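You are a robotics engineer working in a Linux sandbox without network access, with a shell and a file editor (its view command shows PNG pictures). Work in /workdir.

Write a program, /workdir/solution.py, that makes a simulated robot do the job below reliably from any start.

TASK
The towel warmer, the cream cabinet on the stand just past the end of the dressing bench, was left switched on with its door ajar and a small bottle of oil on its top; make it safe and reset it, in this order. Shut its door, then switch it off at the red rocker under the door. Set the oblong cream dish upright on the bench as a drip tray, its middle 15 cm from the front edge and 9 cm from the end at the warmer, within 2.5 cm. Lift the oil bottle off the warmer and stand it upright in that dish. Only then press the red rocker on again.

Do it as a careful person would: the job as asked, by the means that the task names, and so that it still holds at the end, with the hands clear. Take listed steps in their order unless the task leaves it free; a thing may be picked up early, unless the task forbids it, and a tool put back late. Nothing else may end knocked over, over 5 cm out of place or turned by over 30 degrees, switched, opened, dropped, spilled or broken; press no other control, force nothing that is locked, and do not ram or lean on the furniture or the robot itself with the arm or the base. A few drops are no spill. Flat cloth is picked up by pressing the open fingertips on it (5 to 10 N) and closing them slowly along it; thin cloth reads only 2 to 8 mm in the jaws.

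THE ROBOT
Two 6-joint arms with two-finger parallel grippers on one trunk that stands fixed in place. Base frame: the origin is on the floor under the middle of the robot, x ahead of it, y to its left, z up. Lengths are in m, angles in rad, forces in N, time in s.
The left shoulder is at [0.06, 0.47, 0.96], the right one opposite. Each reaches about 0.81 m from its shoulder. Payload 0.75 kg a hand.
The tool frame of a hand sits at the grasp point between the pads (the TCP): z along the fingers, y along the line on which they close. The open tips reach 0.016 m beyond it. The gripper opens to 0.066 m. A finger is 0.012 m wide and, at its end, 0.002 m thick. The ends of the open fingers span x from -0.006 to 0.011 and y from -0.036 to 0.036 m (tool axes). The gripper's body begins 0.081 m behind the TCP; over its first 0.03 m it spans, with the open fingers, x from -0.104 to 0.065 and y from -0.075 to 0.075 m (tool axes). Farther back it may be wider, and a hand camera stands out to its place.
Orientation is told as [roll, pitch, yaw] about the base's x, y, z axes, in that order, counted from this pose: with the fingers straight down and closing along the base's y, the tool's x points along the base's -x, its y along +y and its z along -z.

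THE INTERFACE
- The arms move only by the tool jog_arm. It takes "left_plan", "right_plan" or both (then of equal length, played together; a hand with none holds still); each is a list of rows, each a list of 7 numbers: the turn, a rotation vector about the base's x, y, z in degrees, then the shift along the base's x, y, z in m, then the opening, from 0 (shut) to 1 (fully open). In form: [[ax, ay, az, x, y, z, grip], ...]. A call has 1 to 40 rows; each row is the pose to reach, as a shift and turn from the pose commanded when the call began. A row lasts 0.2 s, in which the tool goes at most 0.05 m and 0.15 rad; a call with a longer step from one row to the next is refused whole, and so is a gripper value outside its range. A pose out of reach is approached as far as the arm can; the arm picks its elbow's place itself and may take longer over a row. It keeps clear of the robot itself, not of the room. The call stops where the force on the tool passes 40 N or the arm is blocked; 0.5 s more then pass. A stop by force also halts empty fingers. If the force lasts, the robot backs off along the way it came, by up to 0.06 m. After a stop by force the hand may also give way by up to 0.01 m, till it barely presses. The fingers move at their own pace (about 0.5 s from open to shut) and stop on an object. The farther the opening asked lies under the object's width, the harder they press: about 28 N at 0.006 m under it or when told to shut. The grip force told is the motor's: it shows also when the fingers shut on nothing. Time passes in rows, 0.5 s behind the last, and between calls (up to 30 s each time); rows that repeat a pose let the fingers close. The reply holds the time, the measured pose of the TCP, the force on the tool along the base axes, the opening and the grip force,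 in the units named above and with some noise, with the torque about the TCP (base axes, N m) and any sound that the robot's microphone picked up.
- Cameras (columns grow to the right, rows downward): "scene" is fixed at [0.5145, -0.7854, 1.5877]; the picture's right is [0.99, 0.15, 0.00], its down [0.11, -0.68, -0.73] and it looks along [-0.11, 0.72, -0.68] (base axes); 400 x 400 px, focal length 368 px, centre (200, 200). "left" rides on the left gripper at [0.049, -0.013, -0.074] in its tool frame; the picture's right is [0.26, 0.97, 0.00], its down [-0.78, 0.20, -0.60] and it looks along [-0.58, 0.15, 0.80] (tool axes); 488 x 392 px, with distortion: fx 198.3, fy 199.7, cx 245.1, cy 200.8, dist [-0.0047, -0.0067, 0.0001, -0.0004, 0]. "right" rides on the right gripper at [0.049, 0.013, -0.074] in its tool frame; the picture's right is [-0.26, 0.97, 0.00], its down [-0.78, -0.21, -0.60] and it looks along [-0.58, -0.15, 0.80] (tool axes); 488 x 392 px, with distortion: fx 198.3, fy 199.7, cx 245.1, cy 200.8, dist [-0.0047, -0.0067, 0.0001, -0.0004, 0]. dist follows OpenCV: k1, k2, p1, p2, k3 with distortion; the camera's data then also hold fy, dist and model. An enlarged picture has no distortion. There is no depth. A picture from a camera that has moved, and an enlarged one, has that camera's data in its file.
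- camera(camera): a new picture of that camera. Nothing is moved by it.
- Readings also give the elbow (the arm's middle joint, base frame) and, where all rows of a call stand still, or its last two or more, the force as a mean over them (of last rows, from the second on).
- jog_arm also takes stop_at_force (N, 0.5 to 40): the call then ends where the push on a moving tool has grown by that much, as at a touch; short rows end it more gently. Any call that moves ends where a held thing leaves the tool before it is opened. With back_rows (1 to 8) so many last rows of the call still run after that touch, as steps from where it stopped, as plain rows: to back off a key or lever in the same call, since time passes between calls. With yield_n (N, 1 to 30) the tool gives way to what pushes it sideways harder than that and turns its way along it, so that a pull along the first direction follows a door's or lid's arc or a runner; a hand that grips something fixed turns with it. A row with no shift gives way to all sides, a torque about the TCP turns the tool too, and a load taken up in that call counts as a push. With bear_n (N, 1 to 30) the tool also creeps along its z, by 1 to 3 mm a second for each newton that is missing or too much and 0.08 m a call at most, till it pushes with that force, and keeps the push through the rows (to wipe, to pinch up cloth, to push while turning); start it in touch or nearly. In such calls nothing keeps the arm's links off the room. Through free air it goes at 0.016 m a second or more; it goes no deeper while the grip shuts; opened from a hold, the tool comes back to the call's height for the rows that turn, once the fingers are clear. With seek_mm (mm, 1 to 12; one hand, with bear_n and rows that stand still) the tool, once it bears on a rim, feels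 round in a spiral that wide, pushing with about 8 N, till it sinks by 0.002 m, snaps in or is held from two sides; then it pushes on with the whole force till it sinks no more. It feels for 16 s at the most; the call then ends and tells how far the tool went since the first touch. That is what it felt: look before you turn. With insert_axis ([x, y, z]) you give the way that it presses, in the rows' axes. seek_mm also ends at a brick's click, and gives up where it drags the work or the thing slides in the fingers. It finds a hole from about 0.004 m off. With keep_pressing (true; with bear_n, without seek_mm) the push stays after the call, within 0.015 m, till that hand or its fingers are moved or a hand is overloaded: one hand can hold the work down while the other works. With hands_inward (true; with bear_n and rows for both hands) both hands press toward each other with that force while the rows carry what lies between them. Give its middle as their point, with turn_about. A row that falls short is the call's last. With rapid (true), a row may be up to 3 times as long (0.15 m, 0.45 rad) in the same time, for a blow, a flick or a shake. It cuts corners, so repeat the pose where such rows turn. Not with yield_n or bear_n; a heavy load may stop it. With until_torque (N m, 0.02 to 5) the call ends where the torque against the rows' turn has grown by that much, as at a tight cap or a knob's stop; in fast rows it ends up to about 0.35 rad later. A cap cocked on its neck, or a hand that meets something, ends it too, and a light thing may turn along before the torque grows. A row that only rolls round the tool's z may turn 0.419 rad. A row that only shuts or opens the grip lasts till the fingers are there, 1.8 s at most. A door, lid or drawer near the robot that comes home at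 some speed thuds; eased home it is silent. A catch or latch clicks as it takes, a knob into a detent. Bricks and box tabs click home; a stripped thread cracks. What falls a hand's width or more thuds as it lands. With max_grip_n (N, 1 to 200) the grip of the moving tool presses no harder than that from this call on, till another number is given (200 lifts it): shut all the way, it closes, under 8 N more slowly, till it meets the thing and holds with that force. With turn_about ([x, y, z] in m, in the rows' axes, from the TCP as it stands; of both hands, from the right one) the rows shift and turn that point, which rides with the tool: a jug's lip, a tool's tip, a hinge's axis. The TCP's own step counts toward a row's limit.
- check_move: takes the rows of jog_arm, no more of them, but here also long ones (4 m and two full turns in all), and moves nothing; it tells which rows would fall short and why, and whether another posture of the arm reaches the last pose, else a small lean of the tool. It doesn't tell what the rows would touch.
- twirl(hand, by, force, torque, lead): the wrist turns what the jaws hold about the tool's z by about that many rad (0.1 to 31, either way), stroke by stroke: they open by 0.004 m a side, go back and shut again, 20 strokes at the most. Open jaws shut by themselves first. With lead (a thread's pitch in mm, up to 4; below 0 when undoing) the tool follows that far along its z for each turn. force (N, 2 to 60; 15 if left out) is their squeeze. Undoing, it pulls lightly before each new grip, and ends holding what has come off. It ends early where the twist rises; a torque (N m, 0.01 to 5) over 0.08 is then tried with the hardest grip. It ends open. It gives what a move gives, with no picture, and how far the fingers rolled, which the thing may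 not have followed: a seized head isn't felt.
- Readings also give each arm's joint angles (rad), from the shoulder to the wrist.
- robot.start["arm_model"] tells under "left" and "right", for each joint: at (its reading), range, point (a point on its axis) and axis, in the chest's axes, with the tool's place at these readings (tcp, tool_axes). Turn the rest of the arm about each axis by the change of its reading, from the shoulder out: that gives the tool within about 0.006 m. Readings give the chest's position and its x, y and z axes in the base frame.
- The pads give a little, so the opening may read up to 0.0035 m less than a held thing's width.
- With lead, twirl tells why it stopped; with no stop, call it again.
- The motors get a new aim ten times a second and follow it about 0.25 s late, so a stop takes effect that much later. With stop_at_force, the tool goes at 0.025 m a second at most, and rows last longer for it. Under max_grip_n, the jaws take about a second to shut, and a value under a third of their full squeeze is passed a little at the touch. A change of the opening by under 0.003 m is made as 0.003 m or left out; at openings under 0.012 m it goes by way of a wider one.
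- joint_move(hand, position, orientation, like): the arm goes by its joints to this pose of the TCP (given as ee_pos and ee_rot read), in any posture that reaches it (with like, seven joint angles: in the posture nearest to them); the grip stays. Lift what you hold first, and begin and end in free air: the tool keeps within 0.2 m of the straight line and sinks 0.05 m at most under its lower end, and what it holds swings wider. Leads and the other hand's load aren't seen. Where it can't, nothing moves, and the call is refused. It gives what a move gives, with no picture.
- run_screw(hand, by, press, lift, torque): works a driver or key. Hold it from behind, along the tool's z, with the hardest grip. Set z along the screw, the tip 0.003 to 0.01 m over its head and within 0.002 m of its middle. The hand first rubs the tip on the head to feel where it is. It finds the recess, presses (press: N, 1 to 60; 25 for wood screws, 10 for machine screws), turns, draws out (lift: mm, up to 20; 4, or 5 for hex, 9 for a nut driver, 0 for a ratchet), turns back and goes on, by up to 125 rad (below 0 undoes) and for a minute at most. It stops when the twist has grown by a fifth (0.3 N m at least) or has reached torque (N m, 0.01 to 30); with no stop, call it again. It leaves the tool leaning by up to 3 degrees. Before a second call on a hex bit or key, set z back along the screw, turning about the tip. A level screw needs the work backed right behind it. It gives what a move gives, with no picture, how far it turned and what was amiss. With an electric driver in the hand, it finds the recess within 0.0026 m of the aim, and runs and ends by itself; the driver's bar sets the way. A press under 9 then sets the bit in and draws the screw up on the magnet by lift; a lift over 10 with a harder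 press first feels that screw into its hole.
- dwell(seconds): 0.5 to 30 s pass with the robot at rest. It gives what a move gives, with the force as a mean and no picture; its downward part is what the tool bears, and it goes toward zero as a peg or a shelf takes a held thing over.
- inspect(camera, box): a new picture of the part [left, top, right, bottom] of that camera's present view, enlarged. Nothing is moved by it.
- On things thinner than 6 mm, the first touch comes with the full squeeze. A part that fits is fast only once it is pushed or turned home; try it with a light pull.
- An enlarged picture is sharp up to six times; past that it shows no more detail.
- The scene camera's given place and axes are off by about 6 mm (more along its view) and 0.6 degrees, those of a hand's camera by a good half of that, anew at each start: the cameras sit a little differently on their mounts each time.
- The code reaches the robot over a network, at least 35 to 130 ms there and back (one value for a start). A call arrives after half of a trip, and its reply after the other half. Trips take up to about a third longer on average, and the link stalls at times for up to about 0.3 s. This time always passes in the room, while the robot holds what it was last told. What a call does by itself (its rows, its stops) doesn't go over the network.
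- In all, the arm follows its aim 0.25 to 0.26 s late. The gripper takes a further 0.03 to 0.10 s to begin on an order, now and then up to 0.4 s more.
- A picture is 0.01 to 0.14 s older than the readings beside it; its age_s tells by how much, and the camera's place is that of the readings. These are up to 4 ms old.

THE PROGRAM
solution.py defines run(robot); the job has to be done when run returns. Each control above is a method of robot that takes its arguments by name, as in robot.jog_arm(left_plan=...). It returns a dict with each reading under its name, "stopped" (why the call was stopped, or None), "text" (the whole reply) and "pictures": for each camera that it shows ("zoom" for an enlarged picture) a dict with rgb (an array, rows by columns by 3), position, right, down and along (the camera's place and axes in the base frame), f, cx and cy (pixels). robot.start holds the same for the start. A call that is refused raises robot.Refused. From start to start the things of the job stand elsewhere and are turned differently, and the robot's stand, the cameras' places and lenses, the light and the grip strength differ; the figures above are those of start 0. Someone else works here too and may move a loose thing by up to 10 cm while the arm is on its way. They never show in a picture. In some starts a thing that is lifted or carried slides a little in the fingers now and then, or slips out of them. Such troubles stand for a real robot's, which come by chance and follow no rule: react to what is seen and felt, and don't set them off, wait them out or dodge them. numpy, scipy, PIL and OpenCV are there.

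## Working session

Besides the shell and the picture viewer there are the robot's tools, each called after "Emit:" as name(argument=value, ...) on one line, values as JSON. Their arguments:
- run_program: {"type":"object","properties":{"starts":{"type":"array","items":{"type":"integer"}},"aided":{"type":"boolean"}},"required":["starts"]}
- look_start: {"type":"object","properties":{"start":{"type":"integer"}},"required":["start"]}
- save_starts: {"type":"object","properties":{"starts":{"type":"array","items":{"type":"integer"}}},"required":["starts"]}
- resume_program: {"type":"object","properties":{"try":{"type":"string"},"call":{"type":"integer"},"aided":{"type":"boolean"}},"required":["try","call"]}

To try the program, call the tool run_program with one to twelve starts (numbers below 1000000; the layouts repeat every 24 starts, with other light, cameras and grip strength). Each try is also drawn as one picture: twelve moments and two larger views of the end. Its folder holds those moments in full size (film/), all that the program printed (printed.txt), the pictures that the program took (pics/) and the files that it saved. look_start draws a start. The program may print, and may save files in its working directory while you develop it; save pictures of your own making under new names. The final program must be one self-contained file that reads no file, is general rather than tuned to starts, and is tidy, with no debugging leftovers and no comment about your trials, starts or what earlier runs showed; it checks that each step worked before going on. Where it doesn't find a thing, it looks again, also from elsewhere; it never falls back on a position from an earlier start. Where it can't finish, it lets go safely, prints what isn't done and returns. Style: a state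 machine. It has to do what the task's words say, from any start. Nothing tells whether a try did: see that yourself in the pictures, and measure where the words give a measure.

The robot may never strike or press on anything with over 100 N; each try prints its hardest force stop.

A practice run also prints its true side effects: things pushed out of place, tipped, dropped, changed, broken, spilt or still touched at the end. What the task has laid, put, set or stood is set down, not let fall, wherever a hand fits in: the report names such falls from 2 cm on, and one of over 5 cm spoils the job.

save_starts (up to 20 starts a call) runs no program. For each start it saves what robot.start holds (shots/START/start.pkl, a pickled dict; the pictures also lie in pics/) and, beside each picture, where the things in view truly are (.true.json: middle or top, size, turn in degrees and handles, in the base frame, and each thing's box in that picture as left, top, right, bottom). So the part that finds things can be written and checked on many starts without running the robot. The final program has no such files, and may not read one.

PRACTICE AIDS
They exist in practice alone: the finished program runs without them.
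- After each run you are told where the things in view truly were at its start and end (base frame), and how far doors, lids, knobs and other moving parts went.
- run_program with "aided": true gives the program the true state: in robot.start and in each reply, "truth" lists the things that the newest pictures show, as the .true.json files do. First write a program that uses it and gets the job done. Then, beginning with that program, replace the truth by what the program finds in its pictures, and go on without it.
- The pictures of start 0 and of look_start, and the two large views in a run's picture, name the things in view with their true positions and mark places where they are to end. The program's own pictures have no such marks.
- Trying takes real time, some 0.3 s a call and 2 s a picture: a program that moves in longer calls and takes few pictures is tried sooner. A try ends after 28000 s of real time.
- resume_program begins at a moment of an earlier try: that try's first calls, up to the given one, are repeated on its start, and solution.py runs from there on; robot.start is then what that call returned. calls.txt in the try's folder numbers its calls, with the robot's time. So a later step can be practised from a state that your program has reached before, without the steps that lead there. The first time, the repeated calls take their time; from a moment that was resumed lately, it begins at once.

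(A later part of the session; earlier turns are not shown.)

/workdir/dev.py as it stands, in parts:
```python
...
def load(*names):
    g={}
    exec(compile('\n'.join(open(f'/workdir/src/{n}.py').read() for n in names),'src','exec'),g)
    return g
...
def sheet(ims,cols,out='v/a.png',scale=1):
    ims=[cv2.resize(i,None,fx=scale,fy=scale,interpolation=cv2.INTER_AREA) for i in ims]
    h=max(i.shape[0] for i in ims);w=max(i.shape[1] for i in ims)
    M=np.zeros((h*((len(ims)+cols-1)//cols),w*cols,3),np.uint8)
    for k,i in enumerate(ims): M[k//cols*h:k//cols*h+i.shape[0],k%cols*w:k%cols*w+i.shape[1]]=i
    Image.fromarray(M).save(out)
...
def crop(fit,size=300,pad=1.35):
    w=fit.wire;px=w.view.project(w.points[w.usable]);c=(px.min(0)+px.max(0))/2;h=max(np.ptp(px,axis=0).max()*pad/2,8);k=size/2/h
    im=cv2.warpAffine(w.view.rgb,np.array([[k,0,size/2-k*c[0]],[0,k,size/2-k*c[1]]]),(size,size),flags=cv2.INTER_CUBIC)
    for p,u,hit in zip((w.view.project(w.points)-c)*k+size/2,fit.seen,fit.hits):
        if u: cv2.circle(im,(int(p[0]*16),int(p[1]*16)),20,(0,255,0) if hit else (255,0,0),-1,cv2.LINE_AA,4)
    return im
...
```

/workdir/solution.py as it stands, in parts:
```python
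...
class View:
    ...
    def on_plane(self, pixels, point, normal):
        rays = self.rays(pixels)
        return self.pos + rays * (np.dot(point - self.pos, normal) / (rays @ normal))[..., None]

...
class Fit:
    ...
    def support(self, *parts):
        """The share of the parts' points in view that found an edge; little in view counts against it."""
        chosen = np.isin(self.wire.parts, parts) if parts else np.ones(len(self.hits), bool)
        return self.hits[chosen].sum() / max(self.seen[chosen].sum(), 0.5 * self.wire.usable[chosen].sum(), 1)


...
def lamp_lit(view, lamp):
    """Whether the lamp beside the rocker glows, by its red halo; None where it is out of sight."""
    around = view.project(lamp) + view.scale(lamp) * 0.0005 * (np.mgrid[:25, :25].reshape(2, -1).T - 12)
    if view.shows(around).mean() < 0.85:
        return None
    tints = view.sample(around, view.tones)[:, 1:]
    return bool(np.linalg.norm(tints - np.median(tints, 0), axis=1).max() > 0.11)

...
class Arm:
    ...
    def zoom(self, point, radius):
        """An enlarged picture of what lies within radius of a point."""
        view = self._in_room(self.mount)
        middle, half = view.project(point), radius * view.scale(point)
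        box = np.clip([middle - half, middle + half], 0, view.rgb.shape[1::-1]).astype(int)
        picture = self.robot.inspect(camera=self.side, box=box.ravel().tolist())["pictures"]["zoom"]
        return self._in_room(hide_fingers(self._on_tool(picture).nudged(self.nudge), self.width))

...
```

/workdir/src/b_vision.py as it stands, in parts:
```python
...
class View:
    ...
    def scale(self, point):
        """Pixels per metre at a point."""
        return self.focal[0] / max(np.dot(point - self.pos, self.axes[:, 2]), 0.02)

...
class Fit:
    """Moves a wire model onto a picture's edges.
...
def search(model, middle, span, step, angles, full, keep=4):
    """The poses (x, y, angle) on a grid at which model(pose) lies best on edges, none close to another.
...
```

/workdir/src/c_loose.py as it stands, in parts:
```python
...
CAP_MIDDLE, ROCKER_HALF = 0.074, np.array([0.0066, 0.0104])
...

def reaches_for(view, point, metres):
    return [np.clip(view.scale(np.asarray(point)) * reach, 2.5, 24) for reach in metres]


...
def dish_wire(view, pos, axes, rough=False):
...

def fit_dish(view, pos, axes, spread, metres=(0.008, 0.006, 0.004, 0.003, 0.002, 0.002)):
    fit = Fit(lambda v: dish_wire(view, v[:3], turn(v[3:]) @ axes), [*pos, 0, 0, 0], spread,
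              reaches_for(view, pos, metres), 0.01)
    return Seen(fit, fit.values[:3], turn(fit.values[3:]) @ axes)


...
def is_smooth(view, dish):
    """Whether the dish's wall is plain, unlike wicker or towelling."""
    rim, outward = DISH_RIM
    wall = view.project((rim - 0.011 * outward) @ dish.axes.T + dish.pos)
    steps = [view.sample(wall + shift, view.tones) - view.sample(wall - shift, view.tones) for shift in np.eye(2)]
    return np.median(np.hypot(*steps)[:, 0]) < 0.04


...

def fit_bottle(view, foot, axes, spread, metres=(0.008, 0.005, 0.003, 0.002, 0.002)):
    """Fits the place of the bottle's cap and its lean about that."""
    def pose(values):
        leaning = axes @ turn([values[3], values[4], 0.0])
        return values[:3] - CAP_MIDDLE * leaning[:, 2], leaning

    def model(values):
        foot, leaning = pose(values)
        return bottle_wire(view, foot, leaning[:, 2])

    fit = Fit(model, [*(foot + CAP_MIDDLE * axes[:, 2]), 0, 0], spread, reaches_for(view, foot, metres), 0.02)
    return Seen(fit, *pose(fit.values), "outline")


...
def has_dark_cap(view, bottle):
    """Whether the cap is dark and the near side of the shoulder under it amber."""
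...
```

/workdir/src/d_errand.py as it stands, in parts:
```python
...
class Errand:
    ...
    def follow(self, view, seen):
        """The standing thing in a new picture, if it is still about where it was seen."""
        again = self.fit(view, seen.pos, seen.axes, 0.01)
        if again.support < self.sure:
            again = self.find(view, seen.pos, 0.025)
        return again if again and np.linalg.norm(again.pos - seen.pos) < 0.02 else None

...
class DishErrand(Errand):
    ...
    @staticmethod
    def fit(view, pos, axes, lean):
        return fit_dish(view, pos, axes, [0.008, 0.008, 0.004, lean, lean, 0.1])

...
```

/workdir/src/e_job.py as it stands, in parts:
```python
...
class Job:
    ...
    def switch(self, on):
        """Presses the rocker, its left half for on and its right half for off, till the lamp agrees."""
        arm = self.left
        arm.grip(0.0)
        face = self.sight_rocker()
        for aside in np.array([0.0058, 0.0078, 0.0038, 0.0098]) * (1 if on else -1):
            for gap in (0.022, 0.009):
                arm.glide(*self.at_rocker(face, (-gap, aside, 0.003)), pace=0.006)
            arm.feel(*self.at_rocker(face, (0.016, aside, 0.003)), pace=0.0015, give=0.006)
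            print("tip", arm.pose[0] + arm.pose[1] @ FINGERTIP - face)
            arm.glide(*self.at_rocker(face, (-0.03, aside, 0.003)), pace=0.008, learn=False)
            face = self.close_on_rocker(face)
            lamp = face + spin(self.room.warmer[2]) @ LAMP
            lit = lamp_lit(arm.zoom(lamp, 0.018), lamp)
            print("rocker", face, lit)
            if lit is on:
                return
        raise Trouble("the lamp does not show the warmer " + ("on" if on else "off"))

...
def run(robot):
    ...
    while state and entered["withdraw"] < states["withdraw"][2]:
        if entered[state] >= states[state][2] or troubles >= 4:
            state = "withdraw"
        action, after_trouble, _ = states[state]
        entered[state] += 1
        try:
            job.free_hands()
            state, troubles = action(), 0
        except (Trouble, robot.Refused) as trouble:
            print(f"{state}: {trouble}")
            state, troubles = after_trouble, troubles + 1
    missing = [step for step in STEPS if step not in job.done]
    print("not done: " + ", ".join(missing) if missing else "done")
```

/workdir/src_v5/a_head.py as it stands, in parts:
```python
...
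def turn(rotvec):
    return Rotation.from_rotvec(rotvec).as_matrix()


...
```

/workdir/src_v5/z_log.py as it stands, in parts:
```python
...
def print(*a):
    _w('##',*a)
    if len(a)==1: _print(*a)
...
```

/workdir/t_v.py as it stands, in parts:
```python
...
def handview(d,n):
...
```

View /workdir/v/a.png

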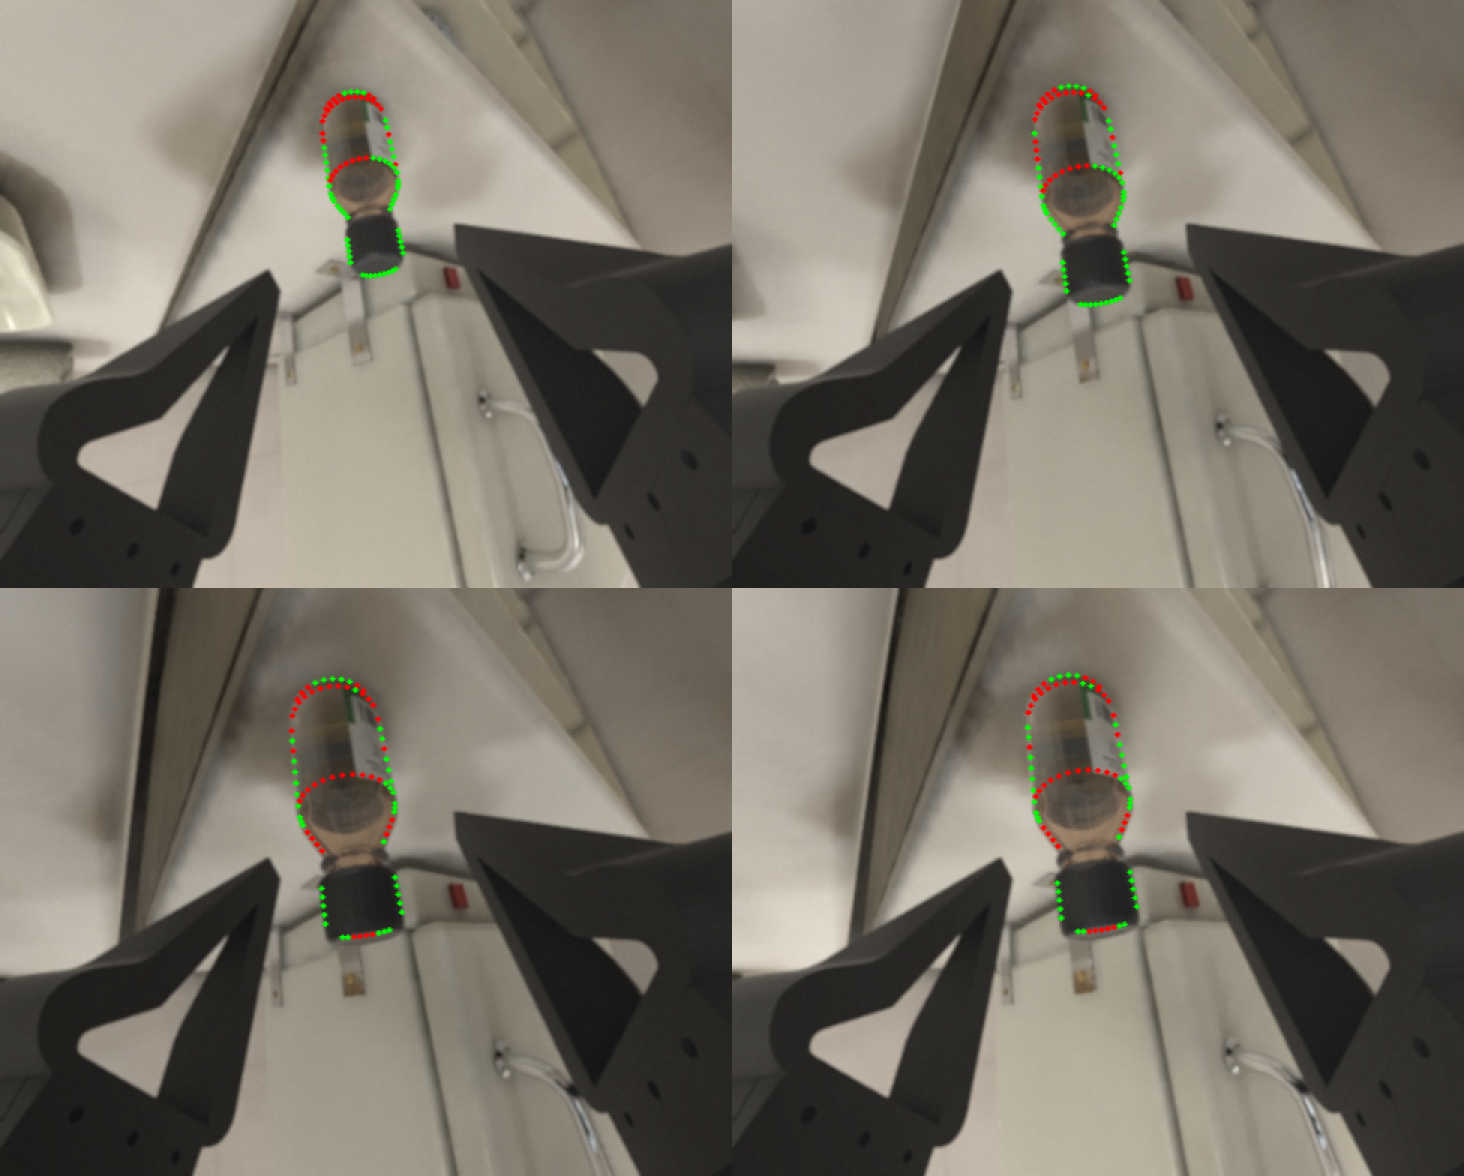

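```bash
cd /workdir; cat > t_sure.py <<'E'
from t_v import *
import re,sys
rng=np.random.default_rng(0)
pos=[];neg=[];none=0
for d in sorted(glob.glob('runs/02[6-9]_start*')):
    L=open(d+'/log.txt').read().split('\n')
    last=None
    for l in L:
        m=re.match(r'\[(\d+)\] (follow|sight) bottle (.*)',l)
        if not m: continue
        if m[3]=='None':
            if m[2]=='follow': print(d,l)
            continue
        p=np.array([float(x) for x in re.search(r'\[(.*?)\]',m[3])[1].split(',')])
        if m[2]=='follow':
            pos.append(float(m[3].split(',')[-2]))
            if rng.random()<0.4:
                v,pose=handview(d,int(m[1]))
                for k in range(6):
                    a=rng.uniform(0,6.28);r=rng.uniform(0.015,0.08)
                    q=p+r*np.array([np.cos(a),np.sin(a),0])
                    s=fit_bottle(v,q,np.eye(3),[0.005,0.005,0.005,0.01,0.01])
                    if np.linalg.norm(s.pos-p)>0.006 and np.linalg.norm(s.pos-q)<0.02: neg.append((s.support,r,np.linalg.norm(s.pos-p),np.linalg.norm(s.pos-q)))
pos=np.array(pos);neg=np.array(neg)
print(len(pos),np.percentile(pos,[0,1,5,25,50]))
print(len(neg),np.percentile(neg[:,0],[50,90,95,99,100]))
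print(neg[np.argsort(-neg[:,0])[:15]].round(3))
E
time python t_sure.py
```

```text
runs/028_start10 [163] follow bottle None
runs/028_start85 [170] follow bottle None
runs/028_start85 [181] follow bottle None
runs/029_start75 [266] follow bottle None
runs/029_start75 [277] follow bottle None
runs/029_start75 [288] follow bottle None
runs/029_start75 [299] follow bottle None
runs/029_start75 [347] follow bottle None
runs/029_start75 [358] follow bottle None
259 [0.73 0.73 0.82 0.9  0.94]
534 [0.1633 0.3651 0.4286 0.6055 0.7143]
[[0.714 0.021 0.013 0.011]
 [0.694 0.04  0.039 0.006]
 [0.653 0.017 0.013 0.006]
 [0.633 0.023 0.019 0.008]
 [0.612 0.016 0.006 0.01 ]
 [0.612 0.018 0.016 0.003]
 [0.592 0.023 0.021 0.009]
 [0.592 0.02  0.018 0.007]
 [0.571 0.043 0.046 0.006]
 [0.531 0.056 0.056 0.006]
 [0.531 0.058 0.048 0.012]
 [0.531 0.026 0.022 0.007]
 [0.531 0.038 0.036 0.008]
 [0.531 0.019 0.009 0.013]
 [0.49  0.02  0.019 0.006]]
real	0m20.354s
user	0m19.576s
sys	0m0.141s
```

```bash
cd /workdir; cat > t_sure2.py <<'E'
from t_v import *
import re,sys
ims=[]
for d in sorted(glob.glob('runs/02[0-9]_start*')):
    try: L=open(d+'/log.txt').read().split('\n')
    except: continue
    last=None
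    for l in L:
        m=re.match(r'\[(\d+)\] (follow|sight) bottle (.*)',l)
        if not m: continue
        if m[3]=='None':
            if m[2]=='follow':
                v,pose=handview(d,int(m[1]))
                out=[]
                for me,ln in (((0.008,0.005,0.003,0.002,0.002),0.01),((0.003,0.002,0.002),0.01),((0.008,0.005,0.003,0.002,0.002),0.04)):
                    s=fit_bottle(v,last,np.eye(3),[0.005,0.005,0.005,ln,ln],me)
                    out.append((round(float(s.support),2),((s.pos-last)*1e3).round(1).tolist(),bool(has_dark_cap(v,s))))
                print(d,m[1],out)
                if len(ims)<12 and 'start75' not in d: ims.append(crop(s.fit,400))
            continue
        last=np.array([float(x) for x in re.search(r'\[(.*?)\]',m[3])[1].split(',')])
sheet(ims,4)
E
time python t_sure2.py
```

```text
runs/022_start63 103 [(0.97, [-0.1, -0.3, 0.7], False), (0.97, [-0.1, -0.3, 0.7], False), (0.94, [-0.3, -0.5, 0.7], False)]
runs/022_start63 164 [(0.87, [-0.7, -0.1, 0.6], True), (0.89, [-0.7, -0.1, 0.6], True), (0.92, [-1.0, -0.1, 0.6], True)]Traceback (most recent call last):
  File "/workdir/t_sure2.py", line 13, in <module>
    v,pose=handview(d,int(m[1]))
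    ^^^^^^
TypeError: cannot unpack non-iterable NoneType object

real	0m0.860s
user	0m0.719s
sys	0m0.074s
```

```bash
cd /workdir; sed -i "s#runs/02\[0-9\]_start#runs/02[3-9]_start#" t_sure2.py; python t_sure2.py
```

```text
Traceback (most recent call last):
  File "/workdir/t_sure2.py", line 13, in <module>
    v,pose=handview(d,int(m[1]))
    ^^^^^^
TypeError: cannot unpack non-iterable NoneType object
```

```bash
cd /workdir; python - <<'E'
s=open('t_sure2.py').read()
s=s.replace("                v,pose=handview(d,int(m[1]))\n","                r=handview(d,int(m[1]))\n                if r is None: print(d,m[1],'no view');continue\n                v,pose=r\n")
open('t_sure2.py','w').write(s)
E
python t_sure2.py
```

```text
runs/025_start63 128 no view
runs/028_start10 163 [(0.61, [1.2, 1.0, -2.2], True), (0.86, [-0.2, 0.1, 0.3], True), (0.63, [0.8, 1.4, -2.3], True)]
runs/028_start85 170 [(0.76, [1.3, -0.1, -2.0], True), (0.92, [0.3, -1.3, 0.5], True), (0.73, [1.3, 0.0, -1.9], True)]
runs/028_start85 181 [(0.76, [1.0, 0.6, -2.0], True), (0.92, [-0.1, -0.8, 0.7], True), (0.76, [1.0, 0.8, -1.9], True)]
runs/029_start75 266 [(0.69, [1.6, 0.9, -1.9], True), (0.92, [0.1, -0.6, 1.0], True), (0.63, [1.7, 1.0, -1.9], True)]
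runs/029_start75 277 [(0.63, [1.5, 1.3, -2.6], True), (0.9, [-0.0, -0.3, 0.5], True), (0.9, [0.0, -0.4, 0.5], True)]
runs/029_start75 288 [(0.63, [1.5, 1.4, -2.8], True), (0.88, [-0.1, -0.4, 0.6], True), (0.63, [1.5, 1.6, -2.7], True)]
runs/029_start75 299 [(0.69, [1.7, 1.2, -2.3], True), (0.92, [0.2, -0.4, 0.7], True), (0.71, [1.7, 1.4, -2.2], True)]
runs/029_start75 347 [(0.67, [1.7, 1.1, -2.0], True), (0.86, [0.1, -0.8, 1.3], True), (0.67, [1.5, 1.2, -1.7], True)]
runs/029_start75 358 [(0.69, [1.7, 0.9, -1.2], True), (0.69, [1.7, 1.0, -1.2], True), (0.69, [1.8, 1.0, -1.1], True)]
```

```bash
cd /workdir; cp -r src src_v6; python - <<'E'
import re
def sub(f,a,b,n=1):
    s=open('src/'+f).read(); assert s.count(a)>=1,(f,a); s=s.replace(a,b) if n==0 else s.replace(a,b,n); open('src/'+f,'w').write(s)
sub('c_loose.py','''def reaches_for(view, point, metres):
    return [np.clip(view.scale(np.asarray(point)) * reach, 2.5, 24) for reach in metres]
''','''def reaches_for(view, point, metres, narrow):
    """Search distances in pixels; a narrow search leaves out the widest, which a shadow can mislead."""
    return np.clip(view.scale(np.asarray(point)) * np.array(metres[-3:] if narrow else metres), 2.5, 24)
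''')
sub('c_loose.py','''def fit_dish(view, pos, axes, spread, metres=(0.008, 0.006, 0.004, 0.003, 0.002, 0.002)):
    fit = Fit(lambda v: dish_wire(view, v[:3], turn(v[3:]) @ axes), [*pos, 0, 0, 0], spread,
              reaches_for(view, pos, metres), 0.01)
''','''def fit_dish(view, pos, axes, spread, narrow=False):
    reaches = reaches_for(view, pos, (0.008, 0.006, 0.004, 0.003, 0.002, 0.002), narrow)
    fit = Fit(lambda v: dish_wire(view, v[:3], turn(v[3:]) @ axes), [*pos, 0, 0, 0], spread, reaches, 0.01)
''')
sub('c_loose.py','def fit_bottle(view, foot, axes, spread, metres=(0.008, 0.005, 0.003, 0.002, 0.002)):','def fit_bottle(view, foot, axes, spread, narrow=False):')
sub('c_loose.py','''    fit = Fit(model, [*(foot + CAP_MIDDLE * axes[:, 2]), 0, 0], spread, reaches_for(view, foot, metres), 0.02)
''','''    reaches = reaches_for(view, foot, (0.008, 0.005, 0.003, 0.002, 0.002), narrow)
    fit = Fit(model, [*(foot + CAP_MIDDLE * axes[:, 2]), 0, 0], spread, reaches, 0.02)
''')
sub('d_errand.py','''        again = self.fit(view, seen.pos, seen.axes, 0.01)
        if again.support < self.sure:
''','''        fits = [self.fit(view, seen.pos, seen.axes, 0.01, narrow) for narrow in (False, True)]
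        again = max(fits, key=lambda fit: fit.support)
        if again.support < self.sure:
''')
sub('d_errand.py','''    def fit(view, pos, axes, lean):
        return fit_dish(view, pos, axes, [0.008, 0.008, 0.004, lean, lean, 0.1])''','''    def fit(view, pos, axes, lean, narrow=False):
        return fit_dish(view, pos, axes, [0.008, 0.008, 0.004, lean, lean, 0.1], narrow)''')
sub('d_errand.py','''    def fit(view, pos, axes, lean):
        return fit_bottle(view, pos, axes, [0.005, 0.005, 0.005, lean, lean])''','''    def fit(view, pos, axes, lean, narrow=False):
        return fit_bottle(view, pos, axes, [0.005, 0.005, 0.005, lean, lean], narrow)''')
E
grep -n "metres\|reaches_for" src/*.py | grep -v old_ | cut -c1-150; cat mk.sh mkd.sh; cat judge.py; ls runs/029_start75; ls runs | tail -8
```

```text
src/a_head.py:5:finds the furniture and checks every step; the hand cameras guide the last centimetres.
src/c_loose.py:16:def reaches_for(view, point, metres, narrow):
src/c_loose.py:18:    return np.clip(view.scale(np.asarray(point)) * np.array(metres[-3:] if narrow else metres), 2.5, 24)
src/c_loose.py:60:    reaches = reaches_for(view, pos, (0.008, 0.006, 0.004, 0.003, 0.002, 0.002), narrow)
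src/c_loose.py:129:    reaches = reaches_for(view, foot, (0.008, 0.005, 0.003, 0.002, 0.002), narrow)
src/d_arm.py:258:        """Goes in a straight line by pace metres a row."""
#!/bin/bash
cd /workdir/src; cat $(for n in "$@"; do echo $n.py; done) > ../solution.py
cd /workdir; ./mk.sh a_head b_vision c_things c_loose d_arm d_errand e_job z_log
import sys,glob,re,numpy as np
for d in sorted(glob.glob(f'runs/{sys.argv[1]}_*')):
    t=open(d+'/log.txt').read()
    B=re.findall(r'truth bottle (\[.*?\]) (\d+)',t);D=re.findall(r'truth p dish (\[.*?\]) (\d+)',t)
    b0,b,dd=np.array(eval(B[0][0])),np.array(eval(B[-1][0])),np.array(eval(D[-1][0]))
    st=' '.join(x[:2]+x.split('_')[-1][:1] for x in re.findall(r'===== (\w+)',t) if x not in('survey','take_stock','look_over','withdraw'))
    print(d.split('start')[1],'dish',np.round((dd-b0-[-0.03,-0.372,0])[:2]*1e3),'bottle',np.round((b-dd)*1e3),B[-1][1],st,re.findall(r'## ([a-z ]+:.*)',t),'KEPT'*('KEPT' in t))
calls.txt
film
film.png
log.pkl
log.txt
pics
printed.txt
solution.py
zlog.pkl
028_start89
028_start90
028_start91
028_start92
029_start68
029_start72
029_start75
029_start77
```

```bash
cd /workdir; grep -H "^## [a-z ]*:" runs/0[12]*/log.txt | cut -c6-150 | awk '{k=$0; if(!(k in s)){s[k]=1; print}}' | tail -70; ls runs | cut -c1-3 | uniq -c | tr '\n' ' '
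```

```text
013_start13/log.txt:## switch off: the lamp does not show the warmer off
013_start13/log.txt:## not done: switch off, set the dish, stand the bottle, switch on
013_start19/log.txt:## switch on: the lamp does not show the warmer on
013_start2/log.txt:## switch off: the lamp does not show the warmer off
013_start2/log.txt:## not done: switch off, set the dish, stand the bottle, switch on
014_start13/log.txt:## switch off: the lamp does not show the warmer off
014_start13/log.txt:## not done: switch off, set the dish, stand the bottle, switch on
014_start2/log.txt:## switch off: the lamp does not show the warmer off
014_start2/log.txt:## not done: switch off, set the dish, stand the bottle, switch on
014_start6/log.txt:## switch off: the lamp does not show the warmer off
014_start6/log.txt:## not done: switch off, set the dish, stand the bottle, switch on
014_start9/log.txt:## switch off: the lamp does not show the warmer off
014_start9/log.txt:## not done: switch off, set the dish, stand the bottle, switch on
015_start13/log.txt:## take stock: the bottle is not found standing
018_start22/log.txt:## set the dish: the right arm was stopped in row 10 (right hand): the held thing left the tool; the commanded pose is now th
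018_start22/log.txt:## putting the dish back: the dish is not in the fingers
019_start31/log.txt:## set the dish: the right arm was stopped in row 6 (right hand): the held thing left the tool; the commanded pose is now the
019_start31/log.txt:## putting the dish back: the dish is not in the fingers
019_start32/log.txt:## stand the bottle: the bottle is not where it was
019_start32/log.txt:## take stock: the bottle is not found standing
019_start32/log.txt:## not done: set the dish, stand the bottle, switch on
020_start41/log.txt:## stand the bottle: the right arm was stopped in row 2 (right hand): the force on the tool passed its limit at 40 N (the rea
020_start45/log.txt:## stand the bottle: the right arm was stopped in row 3 (right hand): the force on the tool passed its limit at 40 N (the rea
021_start41/log.txt:## set the dish: the hand did not get round the dish
021_start41/log.txt:## not done: set the dish, stand the bottle, switch on
021_start44/log.txt:## fetch the bottle: the left arm was stopped in row 15 (left hand): the held thing left the tool; the commanded pose is now 
021_start44/log.txt:## take stock: the bottle has left the fingers
021_start44/log.txt:## take stock: the bottle is not found standing
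021_start44/log.txt:## not done: stand the bottle, switch on
021_start45/log.txt:## set the dish: the hand did not get round the dish
021_start45/log.txt:## not done: set the dish, stand the bottle, switch on
021_start54/log.txt:## set the dish: the hand did not get round the dish
021_start54/log.txt:## not done: set the dish, stand the bottle, switch on
022_start54/log.txt:## set the dish: the right arm was stopped in row 1 (right hand): the held thing left the tool; the commanded pose is now the
022_start54/log.txt:## take stock: the dish has left the fingers
022_start57/log.txt:## shut the door: the door does not show shut
022_start61/log.txt:## stand the bottle: the dish is not at its place
022_start63/log.txt:## fetch the bottle: the bottle is not where it was
022_start63/log.txt:## fetch the bottle: the hand camera does not find the bottle
022_start63/log.txt:## not done: stand the bottle, switch on
025_start63/log.txt:## fetch the bottle: the bottle is not where it was
026_start66/log.txt:## shut the door: the door does not show shut
026_start66/log.txt:## not done: shut the door, switch off, set the dish, stand the bottle, switch on
026_start69/log.txt:## shut the door: the door does not show shut
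026_start69/log.txt:## not done: shut the door, switch off, set the dish, stand the bottle, switch on
028_start78/log.txt:## stand the bottle: the right arm was stopped in row 4 (right hand): the held thing left the tool; the commanded pose is now
028_start78/log.txt:## take stock: the bottle has left the fingers
029_start75/log.txt:## stand the bottle: the hand did not get round the bottle
      1 003       1 004       1 005      12 006       1 007       4 008       1 009       1 010       3 011       3 012       4 013       4 014       4 015       1 016       6 017      12 018      12 019      12 020      12 021      12 022       8 025      12 026      12 027      12 028       4 029 
```

```bash
cd /workdir; cat t_sl.py; python t_sl.py 020 021 022 023 024 025 026 027 028 029 2>&1 | tail -50
```

```text
import glob,re,numpy as np,sys
def arr(s): return np.array([float(x) for x in re.findall(r'-?\d+\.?\d*(?:e-?\d+)?',s)])
for d in sorted(sum([glob.glob(f'runs/{r}_*') for r in sys.argv[1:]],[])):
    try: L=open(d+'/log.txt').read().split('\n')
    except Exception: continue
    T={};seq=[];cur=None
    for l in L:
        m=re.match(r'\s+truth (bottle|p dish) (\[[^\]]*\]) (\S+)',l)
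        if m: T[m[1]]=(arr(m[2]),m[3]);continue
        if l.startswith('====='): st=l[6:]
        m=re.match(r'\[(\d+)\] t=(\S+) (\w) (glide|feel|grip) p=(\[[^\]]*\]).* w=(\S+)',l)
        if m:
            w=float(m[6]);k='bottle' if .012<w<.026 else 'p dish' if .0015<w<.01 else None
            if k and k in T and st in('set_dish','fetch_bottle','stand_bottle'):
                if cur is None: cur=[st];seq.append(cur)
                cur.append((int(m[1]),(T[k][0]-arr(m[5]))*1e3,int(T[k][1]),w))
            else:
                if cur is not None and 'left the tool' in l: cur.append('LEFT')
                cur=None
    for c in seq:
        v=[x for x in c[1:] if x!='LEFT'];z=np.array([x[1][2] for x in v]);t=[x[2] for x in v];w=[x[3] for x in v]
        if np.ptp(z)>3.5 or max(t)>4 or 'LEFT' in c or np.ptp(w)>.0008: print(d[5:],c[0],v[0][0],'dz',(z-z[0]).round().astype(int).tolist(),'tilt',t,'w',sorted(set(w)),'LEFT'*('LEFT' in c))
020_start32 fetch_bottle 121 dz [0, 1, 1, 1, 1, 1, 1, 1, 1, 1, 2] tilt [1, 1, 4, 4, 4, 5, 5, 5, 4, 4, 4] w [0.0202] 
020_start32 stand_bottle 164 dz [0, 0, 3, -2, 0, 0, -1, -1, 0, -1, -1, 0, 0, 0, 1, 0, -1, -1, 0, -1] tilt [1, 1, 1, 1, 6, 6, 1, 1, 0, 0, 1, 2, 0, 0, 1, 0, 1, 0, 0, 0] w [0.0212, 0.0213, 0.0215, 0.0218] 
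021_start44 fetch_bottle 131 dz [0, 0, 2] tilt [2, 2, 3] w [0.0202] LEFT
021_start52 fetch_bottle 119 dz [0, 0, -1, 0, -2, -2, -2, -2, -2, -2, -2] tilt [1, 5, 5, 5, 6, 5, 5, 5, 5, 5, 5] w [0.0197] 
021_start55 set_dish 85 dz [0, -1, -1, -8, -7, -6, -6, -6] tilt [0, 2, 1, 2, 3, 1, 1, 0] w [0.0032] 
021_start55 fetch_bottle 125 dz [0, -1, -2, -2, -1, -2, -1, -2, -1, -2, -2] tilt [1, 1, 5, 6, 5, 6, 5, 1, 1, 1, 1] w [0.0204] 
022_start52 fetch_bottle 124 dz [0, 0, -2, -2, -2, -3, -3, -3, -3] tilt [0, 5, 1, 1, 1, 1, 1, 1, 2] w [0.0197, 0.02] 
022_start54 set_dish 92 dz [0, -1, -20, -28] tilt [0, 2, 4, 18] w [0.0031, 0.0032, 0.0034] LEFT
022_start57 stand_bottle 203 dz [0, -1, -1, -1, -2, -2, -2, -1] tilt [1, 0, 3, 4, 1, 1, 1, 1] w [0.0202, 0.0207, 0.0213] 
022_start59 fetch_bottle 120 dz [0, 1, 1, -5, -5, -5, -6, -6, -5, -5] tilt [0, 1, 0, 3, 5, 5, 4, 5, 5, 4] w [0.0198, 0.02] 
022_start61 fetch_bottle 126 dz [0, 0, -3, -1, -2, -2, -1, -2, 0, -2, -2] tilt [1, 1, 4, 5, 1, 2, 5, 6, 6, 1, 1] w [0.0196, 0.02, 0.0208] 
022_start61 stand_bottle 211 dz [0, -4, -4, -2, -3, -3, -3, -4, -5] tilt [1, 4, 5, 1, 1, 1, 1, 1, 1] w [0.0192] 
025_start1012 stand_bottle 224 dz [0, 0, -2, -2, -3, -2, -2, -2, -1] tilt [12, 8, 8, 1, 0, 0, 1, 0, 1] w [0.019, 0.0192] 
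025_start61 set_dish 90 dz [0, -1, -1, -6, -4, -4, -3] tilt [0, 1, 2, 3, 0, 1, 1] w [0.0032] 
025_start61 stand_bottle 177 dz [0, 0, -1, 1, -1, -3, -1, -1, -2, -2] tilt [2, 1, 2, 1, 1, 1, 1, 1, 1, 1] w [0.0188] 
026_start63 set_dish 83 dz [0, -2, -1, 1, 2, 1, 0, 0] tilt [0, 2, 2, 1, 2, 1, 1, 1] w [0.0032] 
026_start64 fetch_bottle 120 dz [0, 0, 0, 1, 0, 0, -1, -2, -1, -1] tilt [1, 3, 5, 1, 1, 1, 1, 0, 1, 1] w [0.0196, 0.0199] 
026_start68 set_dish 85 dz [0, -2, -1, -7, -7, -7, -5, -5] tilt [0, 1, 1, 2, 2, 0, 1, 0] w [0.0033] 
026_start68 stand_bottle 165 dz [0, -2, -2, -1, -2, -2, -3, -2, -2, -2] tilt [0, 1, 1, 0, 0, 1, 1, 1, 1, 0] w [0.0198, 0.0221] 
026_start72 stand_bottle 165 dz [0, -2, -1, -1, -2, -3, -3, -3, -4, -3] tilt [1, 1, 1, 0, 1, 0, 1, 1, 1, 0] w [0.019, 0.0235] 
026_start73 fetch_bottle 122 dz [0, 0, -1, -8, -10, -9, -9, -9, -10, -10] tilt [1, 0, 1, 7, 1, 5, 0, 1, 0, 1] w [0.0193] 
026_start74 fetch_bottle 121 dz [0, 0, 3, 4, 3, 3, 3, 3, 4, 3, 2] tilt [1, 0, 0, 1, 1, 1, 1, 1, 0, 1, 1] w [0.0195] 
027_start77 fetch_bottle 123 dz [0, 0, 0, 0, 0, -1, -1, -2, -1, -2, -1] tilt [0, 1, 4, 5, 3, 3, 4, 4, 4, 4, 4] w [0.0193] 
027_start79 fetch_bottle 122 dz [0, -1, 0, -2, -1, -1, -1, -1, -2, 0] tilt [0, 1, 1, 5, 6, 5, 5, 5, 5, 5] w [0.0202] 
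027_start79 stand_bottle 163 dz [0, 0, 0, 1, 2, 3, 3, 1, 2, 1] tilt [0, 1, 0, 9, 8, 10, 1, 1, 0, 1] w [0.0192, 0.0194] 
027_start81 set_dish 85 dz [0, -1, -1, -10, -8, -7, -8] tilt [0, 2, 1, 3, 0, 1, 0] w [0.0032, 0.0034] 
028_start10 set_dish 84 dz [0, -1, -1, -6, -6, -4, -5, -5] tilt [0, 3, 2, 2, 2, 1, 1, 0] w [0.0034] 
028_start27 set_dish 85 dz [0, -2, -1, -5, -6, -5, -5, -4] tilt [0, 2, 2, 2, 2, 1, 1, 0] w [0.0032] 
028_start78 stand_bottle 168 dz [0, 0, -1, -24, -25] tilt [0, 1, 3, 2, 1] w [0.0187, 0.0199, 0.0218] LEFT
028_start86 fetch_bottle 122 dz [0, -5, -5, -6, -5, -5, -5, -5, -5, -5, -4] tilt [1, 0, 5, 6, 5, 5, 1, 1, 1, 5, 5] w [0.0196, 0.0199] 
028_start87 set_dish 90 dz [0, -1, 0, 2, 0, 1, 2, 2] tilt [0, 2, 2, 1, 1, 1, 1, 0] w [0.0032] 
028_start87 stand_bottle 174 dz [0, -1, -1, 0, -2, -4, -3, -4, -4] tilt [0, 3, 4, 1, 1, 2, 0, 0, 1] w [0.0188, 0.0206, 0.0208, 0.021, 0.0212] 
028_start91 set_dish 83 dz [0, -1, -7, -6, -6, -5] tilt [0, 2, 2, 1, 1, 0] w [0.0032] 
028_start92 stand_bottle 161 dz [0, -1, -1, -1, -1, 0, -2, -1, -1, -2] tilt [0, 1, 1, 2, 2, 1, 1, 0, 0, 1] w [0.0232, 0.0235, 0.024] 
029_start77 fetch_bottle 202 dz [0, -1, 0, -1, -1, -1, -1, -1, -1] tilt [0, 0, 1, 1, 2, 1, 12, 5, 4] w [0.0193, 0.0196] 
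```

```bash
cd /workdir; grep -l Traceback runs/02[5-9]*/log.txt; python - <<'E'
import re
s=open('src/e_job.py').read()
s=re.sub(r' *print\("(tip|rocker|stock|touch)".*\n','',s)
s=s.replace('''            lit = lamp_lit(arm.zoom(lamp, 0.018), lamp)
            if lit is on:
''','''            if lamp_lit(arm.zoom(lamp, 0.018), lamp) is on:
''')
s=s.replace("except (Trouble, robot.Refused) as trouble:","except (Trouble, robot.Refused, ValueError) as trouble:")
open('src/e_job.py','w').write(s.rstrip('\n')+'\n')
for n in 'a_head b_vision c_things c_loose d_arm d_errand'.split():
    s=open(f'src/{n}.py').read().rstrip('\n')+'\n\n\n';open(f'src/{n}.py','w').write(s)
E
./mk.sh a_head b_vision c_things c_loose d_arm d_errand e_job; wc -l solution.py; awk 'length>120{print FILENAME":"NR": "length": "$0}' solution.py; grep -n "print(" solution.py
python - <<'E'
import ast,collections,re
src=open('/workdir/solution.py').read();t=ast.parse(src)
c=collections.Counter(re.findall(r'[A-Za-z_]\w*',src))
for n in ast.walk(t):
    names=[]
    if isinstance(n,(ast.FunctionDef,ast.ClassDef)): names=[n.name]
    if isinstance(n,ast.Name) and isinstance(n.ctx,ast.Store): names=[n.id]
    if isinstance(n,ast.Attribute) and isinstance(n.ctx,ast.Store): names=[n.attr]
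    if isinstance(n,ast.arg): names=[n.arg]
    for x in names:
        if c[x]<2: print('once',x,n.lineno)
for f in ast.walk(t):
    if isinstance(f,ast.FunctionDef):
        st={n.id for n in ast.walk(f) if isinstance(n,ast.Name) and isinstance(n.ctx,ast.Store)}|{a.arg for a in f.args.args}
        ld={n.id for n in ast.walk(f) if isinstance(n,ast.Name) and isinstance(n.ctx,ast.Load)}
        u=st-ld-{'_','self'}
        if u: print('unused in',f.name,u)
E
```

```text
1413 solution.py
solution.py:437: 121:         fits = [seen for seen in fits if seen.support > 0.6 and seen.fit.support("ribs") > 0.4 and is_smooth(view, seen)]
solution.py:532: 123:     found = [(area, view.on_plane(middle, guess, inward)) for area, middle in zip(stats[1:, cv2.CC_STAT_AREA], middles[1:])
1410:            print(f"{state}: {trouble}")
1413:    print("not done: " + ", ".join(missing) if missing else "done")
once run 1384
```

```bash
cd /workdir; python - <<'E'
def sub(f,a,b):
    s=open('src/'+f).read()
    if a not in s: print('missing',f,a[:40]);return
    open('src/'+f,'w').write(s.replace(a,b,1))
sub('c_loose.py','''        fits = [seen for seen in fits if seen.support > 0.6 and seen.fit.support("ribs") > 0.4 and is_smooth(view, seen)]
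''','''        fits = [seen for seen in fits
                if seen.support > 0.6 and seen.fit.support("ribs") > 0.4 and is_smooth(view, seen)]
''')
sub('c_loose.py','''    found = [(area, view.on_plane(middle, guess, inward)) for area, middle in zip(stats[1:, cv2.CC_STAT_AREA], middles[1:])
             if 0.4''','''    found = [(area, view.on_plane(middle, guess, inward))
             for area, middle in zip(stats[1:, cv2.CC_STAT_AREA], middles[1:])
             if 0.4''')
E
./mk.sh a_head b_vision c_things c_loose d_arm d_errand e_job; awk 'length>120{print NR": "length}' solution.py; python -c "import ast;ast.parse(open('solution.py').read());print('ok')"; grep -n "truth\|open(\|pickle\|print(" solution.py; grep -n "#" solution.py; tail -34 solution.py; cp solution.py final_a.py
```

```text
ok
1412:            print(f"{state}: {trouble}")
1415:    print("not done: " + ", ".join(missing) if missing else "done")
53:# ------------------------------------------------------------------ pictures and edge fitting
55:# How a picture's tones (brightness, greenness, yellowness) change from inside an outline to outside.
273:# ------------------------------------------------------------------ the furniture
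364:# ------------------------------------------------------------------ the dish, the bottle and the rocker
459:    # Stretches of the profile from one (level, radius, slope) to another.
560:# ------------------------------------------------------------------ the arms
564:FIRM = 25.0  # newtons as read, of which about half is the joints' friction
642:    # ---- kinematics
699:    # ---- seeing
750:    # ---- moving
853:            # A wrist that is bent upward can pass through straight only with the hand in the arm's plane.
881:# ------------------------------------------------------------------ moving things
1094:# ------------------------------------------------------------------ the job
1096:# Places in the bench's frame and in the warmer's. Only the left arm reaches the warmer's top and
1097:# only the right one the dish, so the bottle changes hands standing on the warmer's stand.
1119:        self.differ = np.zeros(3)  # where the right hand sees things, less where the fixed camera does
1149:    # ---- the door and the rocker
1228:    # ---- the dish and the bottle
1348:        # Pressing down pushes the soft arm a little outward.
1388:    # Each state with its action, the state that follows trouble, and how often it may be entered.
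        self.left.park()
        self.right.park()


def run(robot):
    job = Job(robot)
    # Each state with its action, the state that follows trouble, and how often it may be entered.
    states = {
        "survey": (job.survey, "survey", 3),
        "shut the door": (job.shut_door, "shut the door", 3),
        "switch off": (job.switch_off, "switch off", 4),
        "take stock": (job.take_stock, "take stock", 20),
        "set the dish": (job.set_dish, "take stock", 6),
        "fetch the bottle": (job.fetch_bottle, "take stock", 4),
        "stand the bottle": (job.stand_bottle, "take stock", 5),
        "empty the dish": (job.empty_dish, "take stock", 3),
        "switch on": (job.switch_on, "switch on", 4),
        "look over": (job.look_over, "look over", 3),
        "withdraw": (job.withdraw, "withdraw", 3),
    }
    state, entered, troubles = "survey", collections.Counter(), 0
    while state and entered["withdraw"] < states["withdraw"][2]:
        if entered[state] >= states[state][2] or troubles >= 4:
            state = "withdraw"
        action, after_trouble, _ = states[state]
        entered[state] += 1
        try:
            job.free_hands()
            state, troubles = action(), 0
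        except (Trouble, robot.Refused, ValueError) as trouble:
            print(f"{state}: {trouble}")
            state, troubles = after_trouble, troubles + 1
    missing = [step for step in STEPS if step not in job.done]
    print("not done: " + ", ".join(missing) if missing else "done")
```

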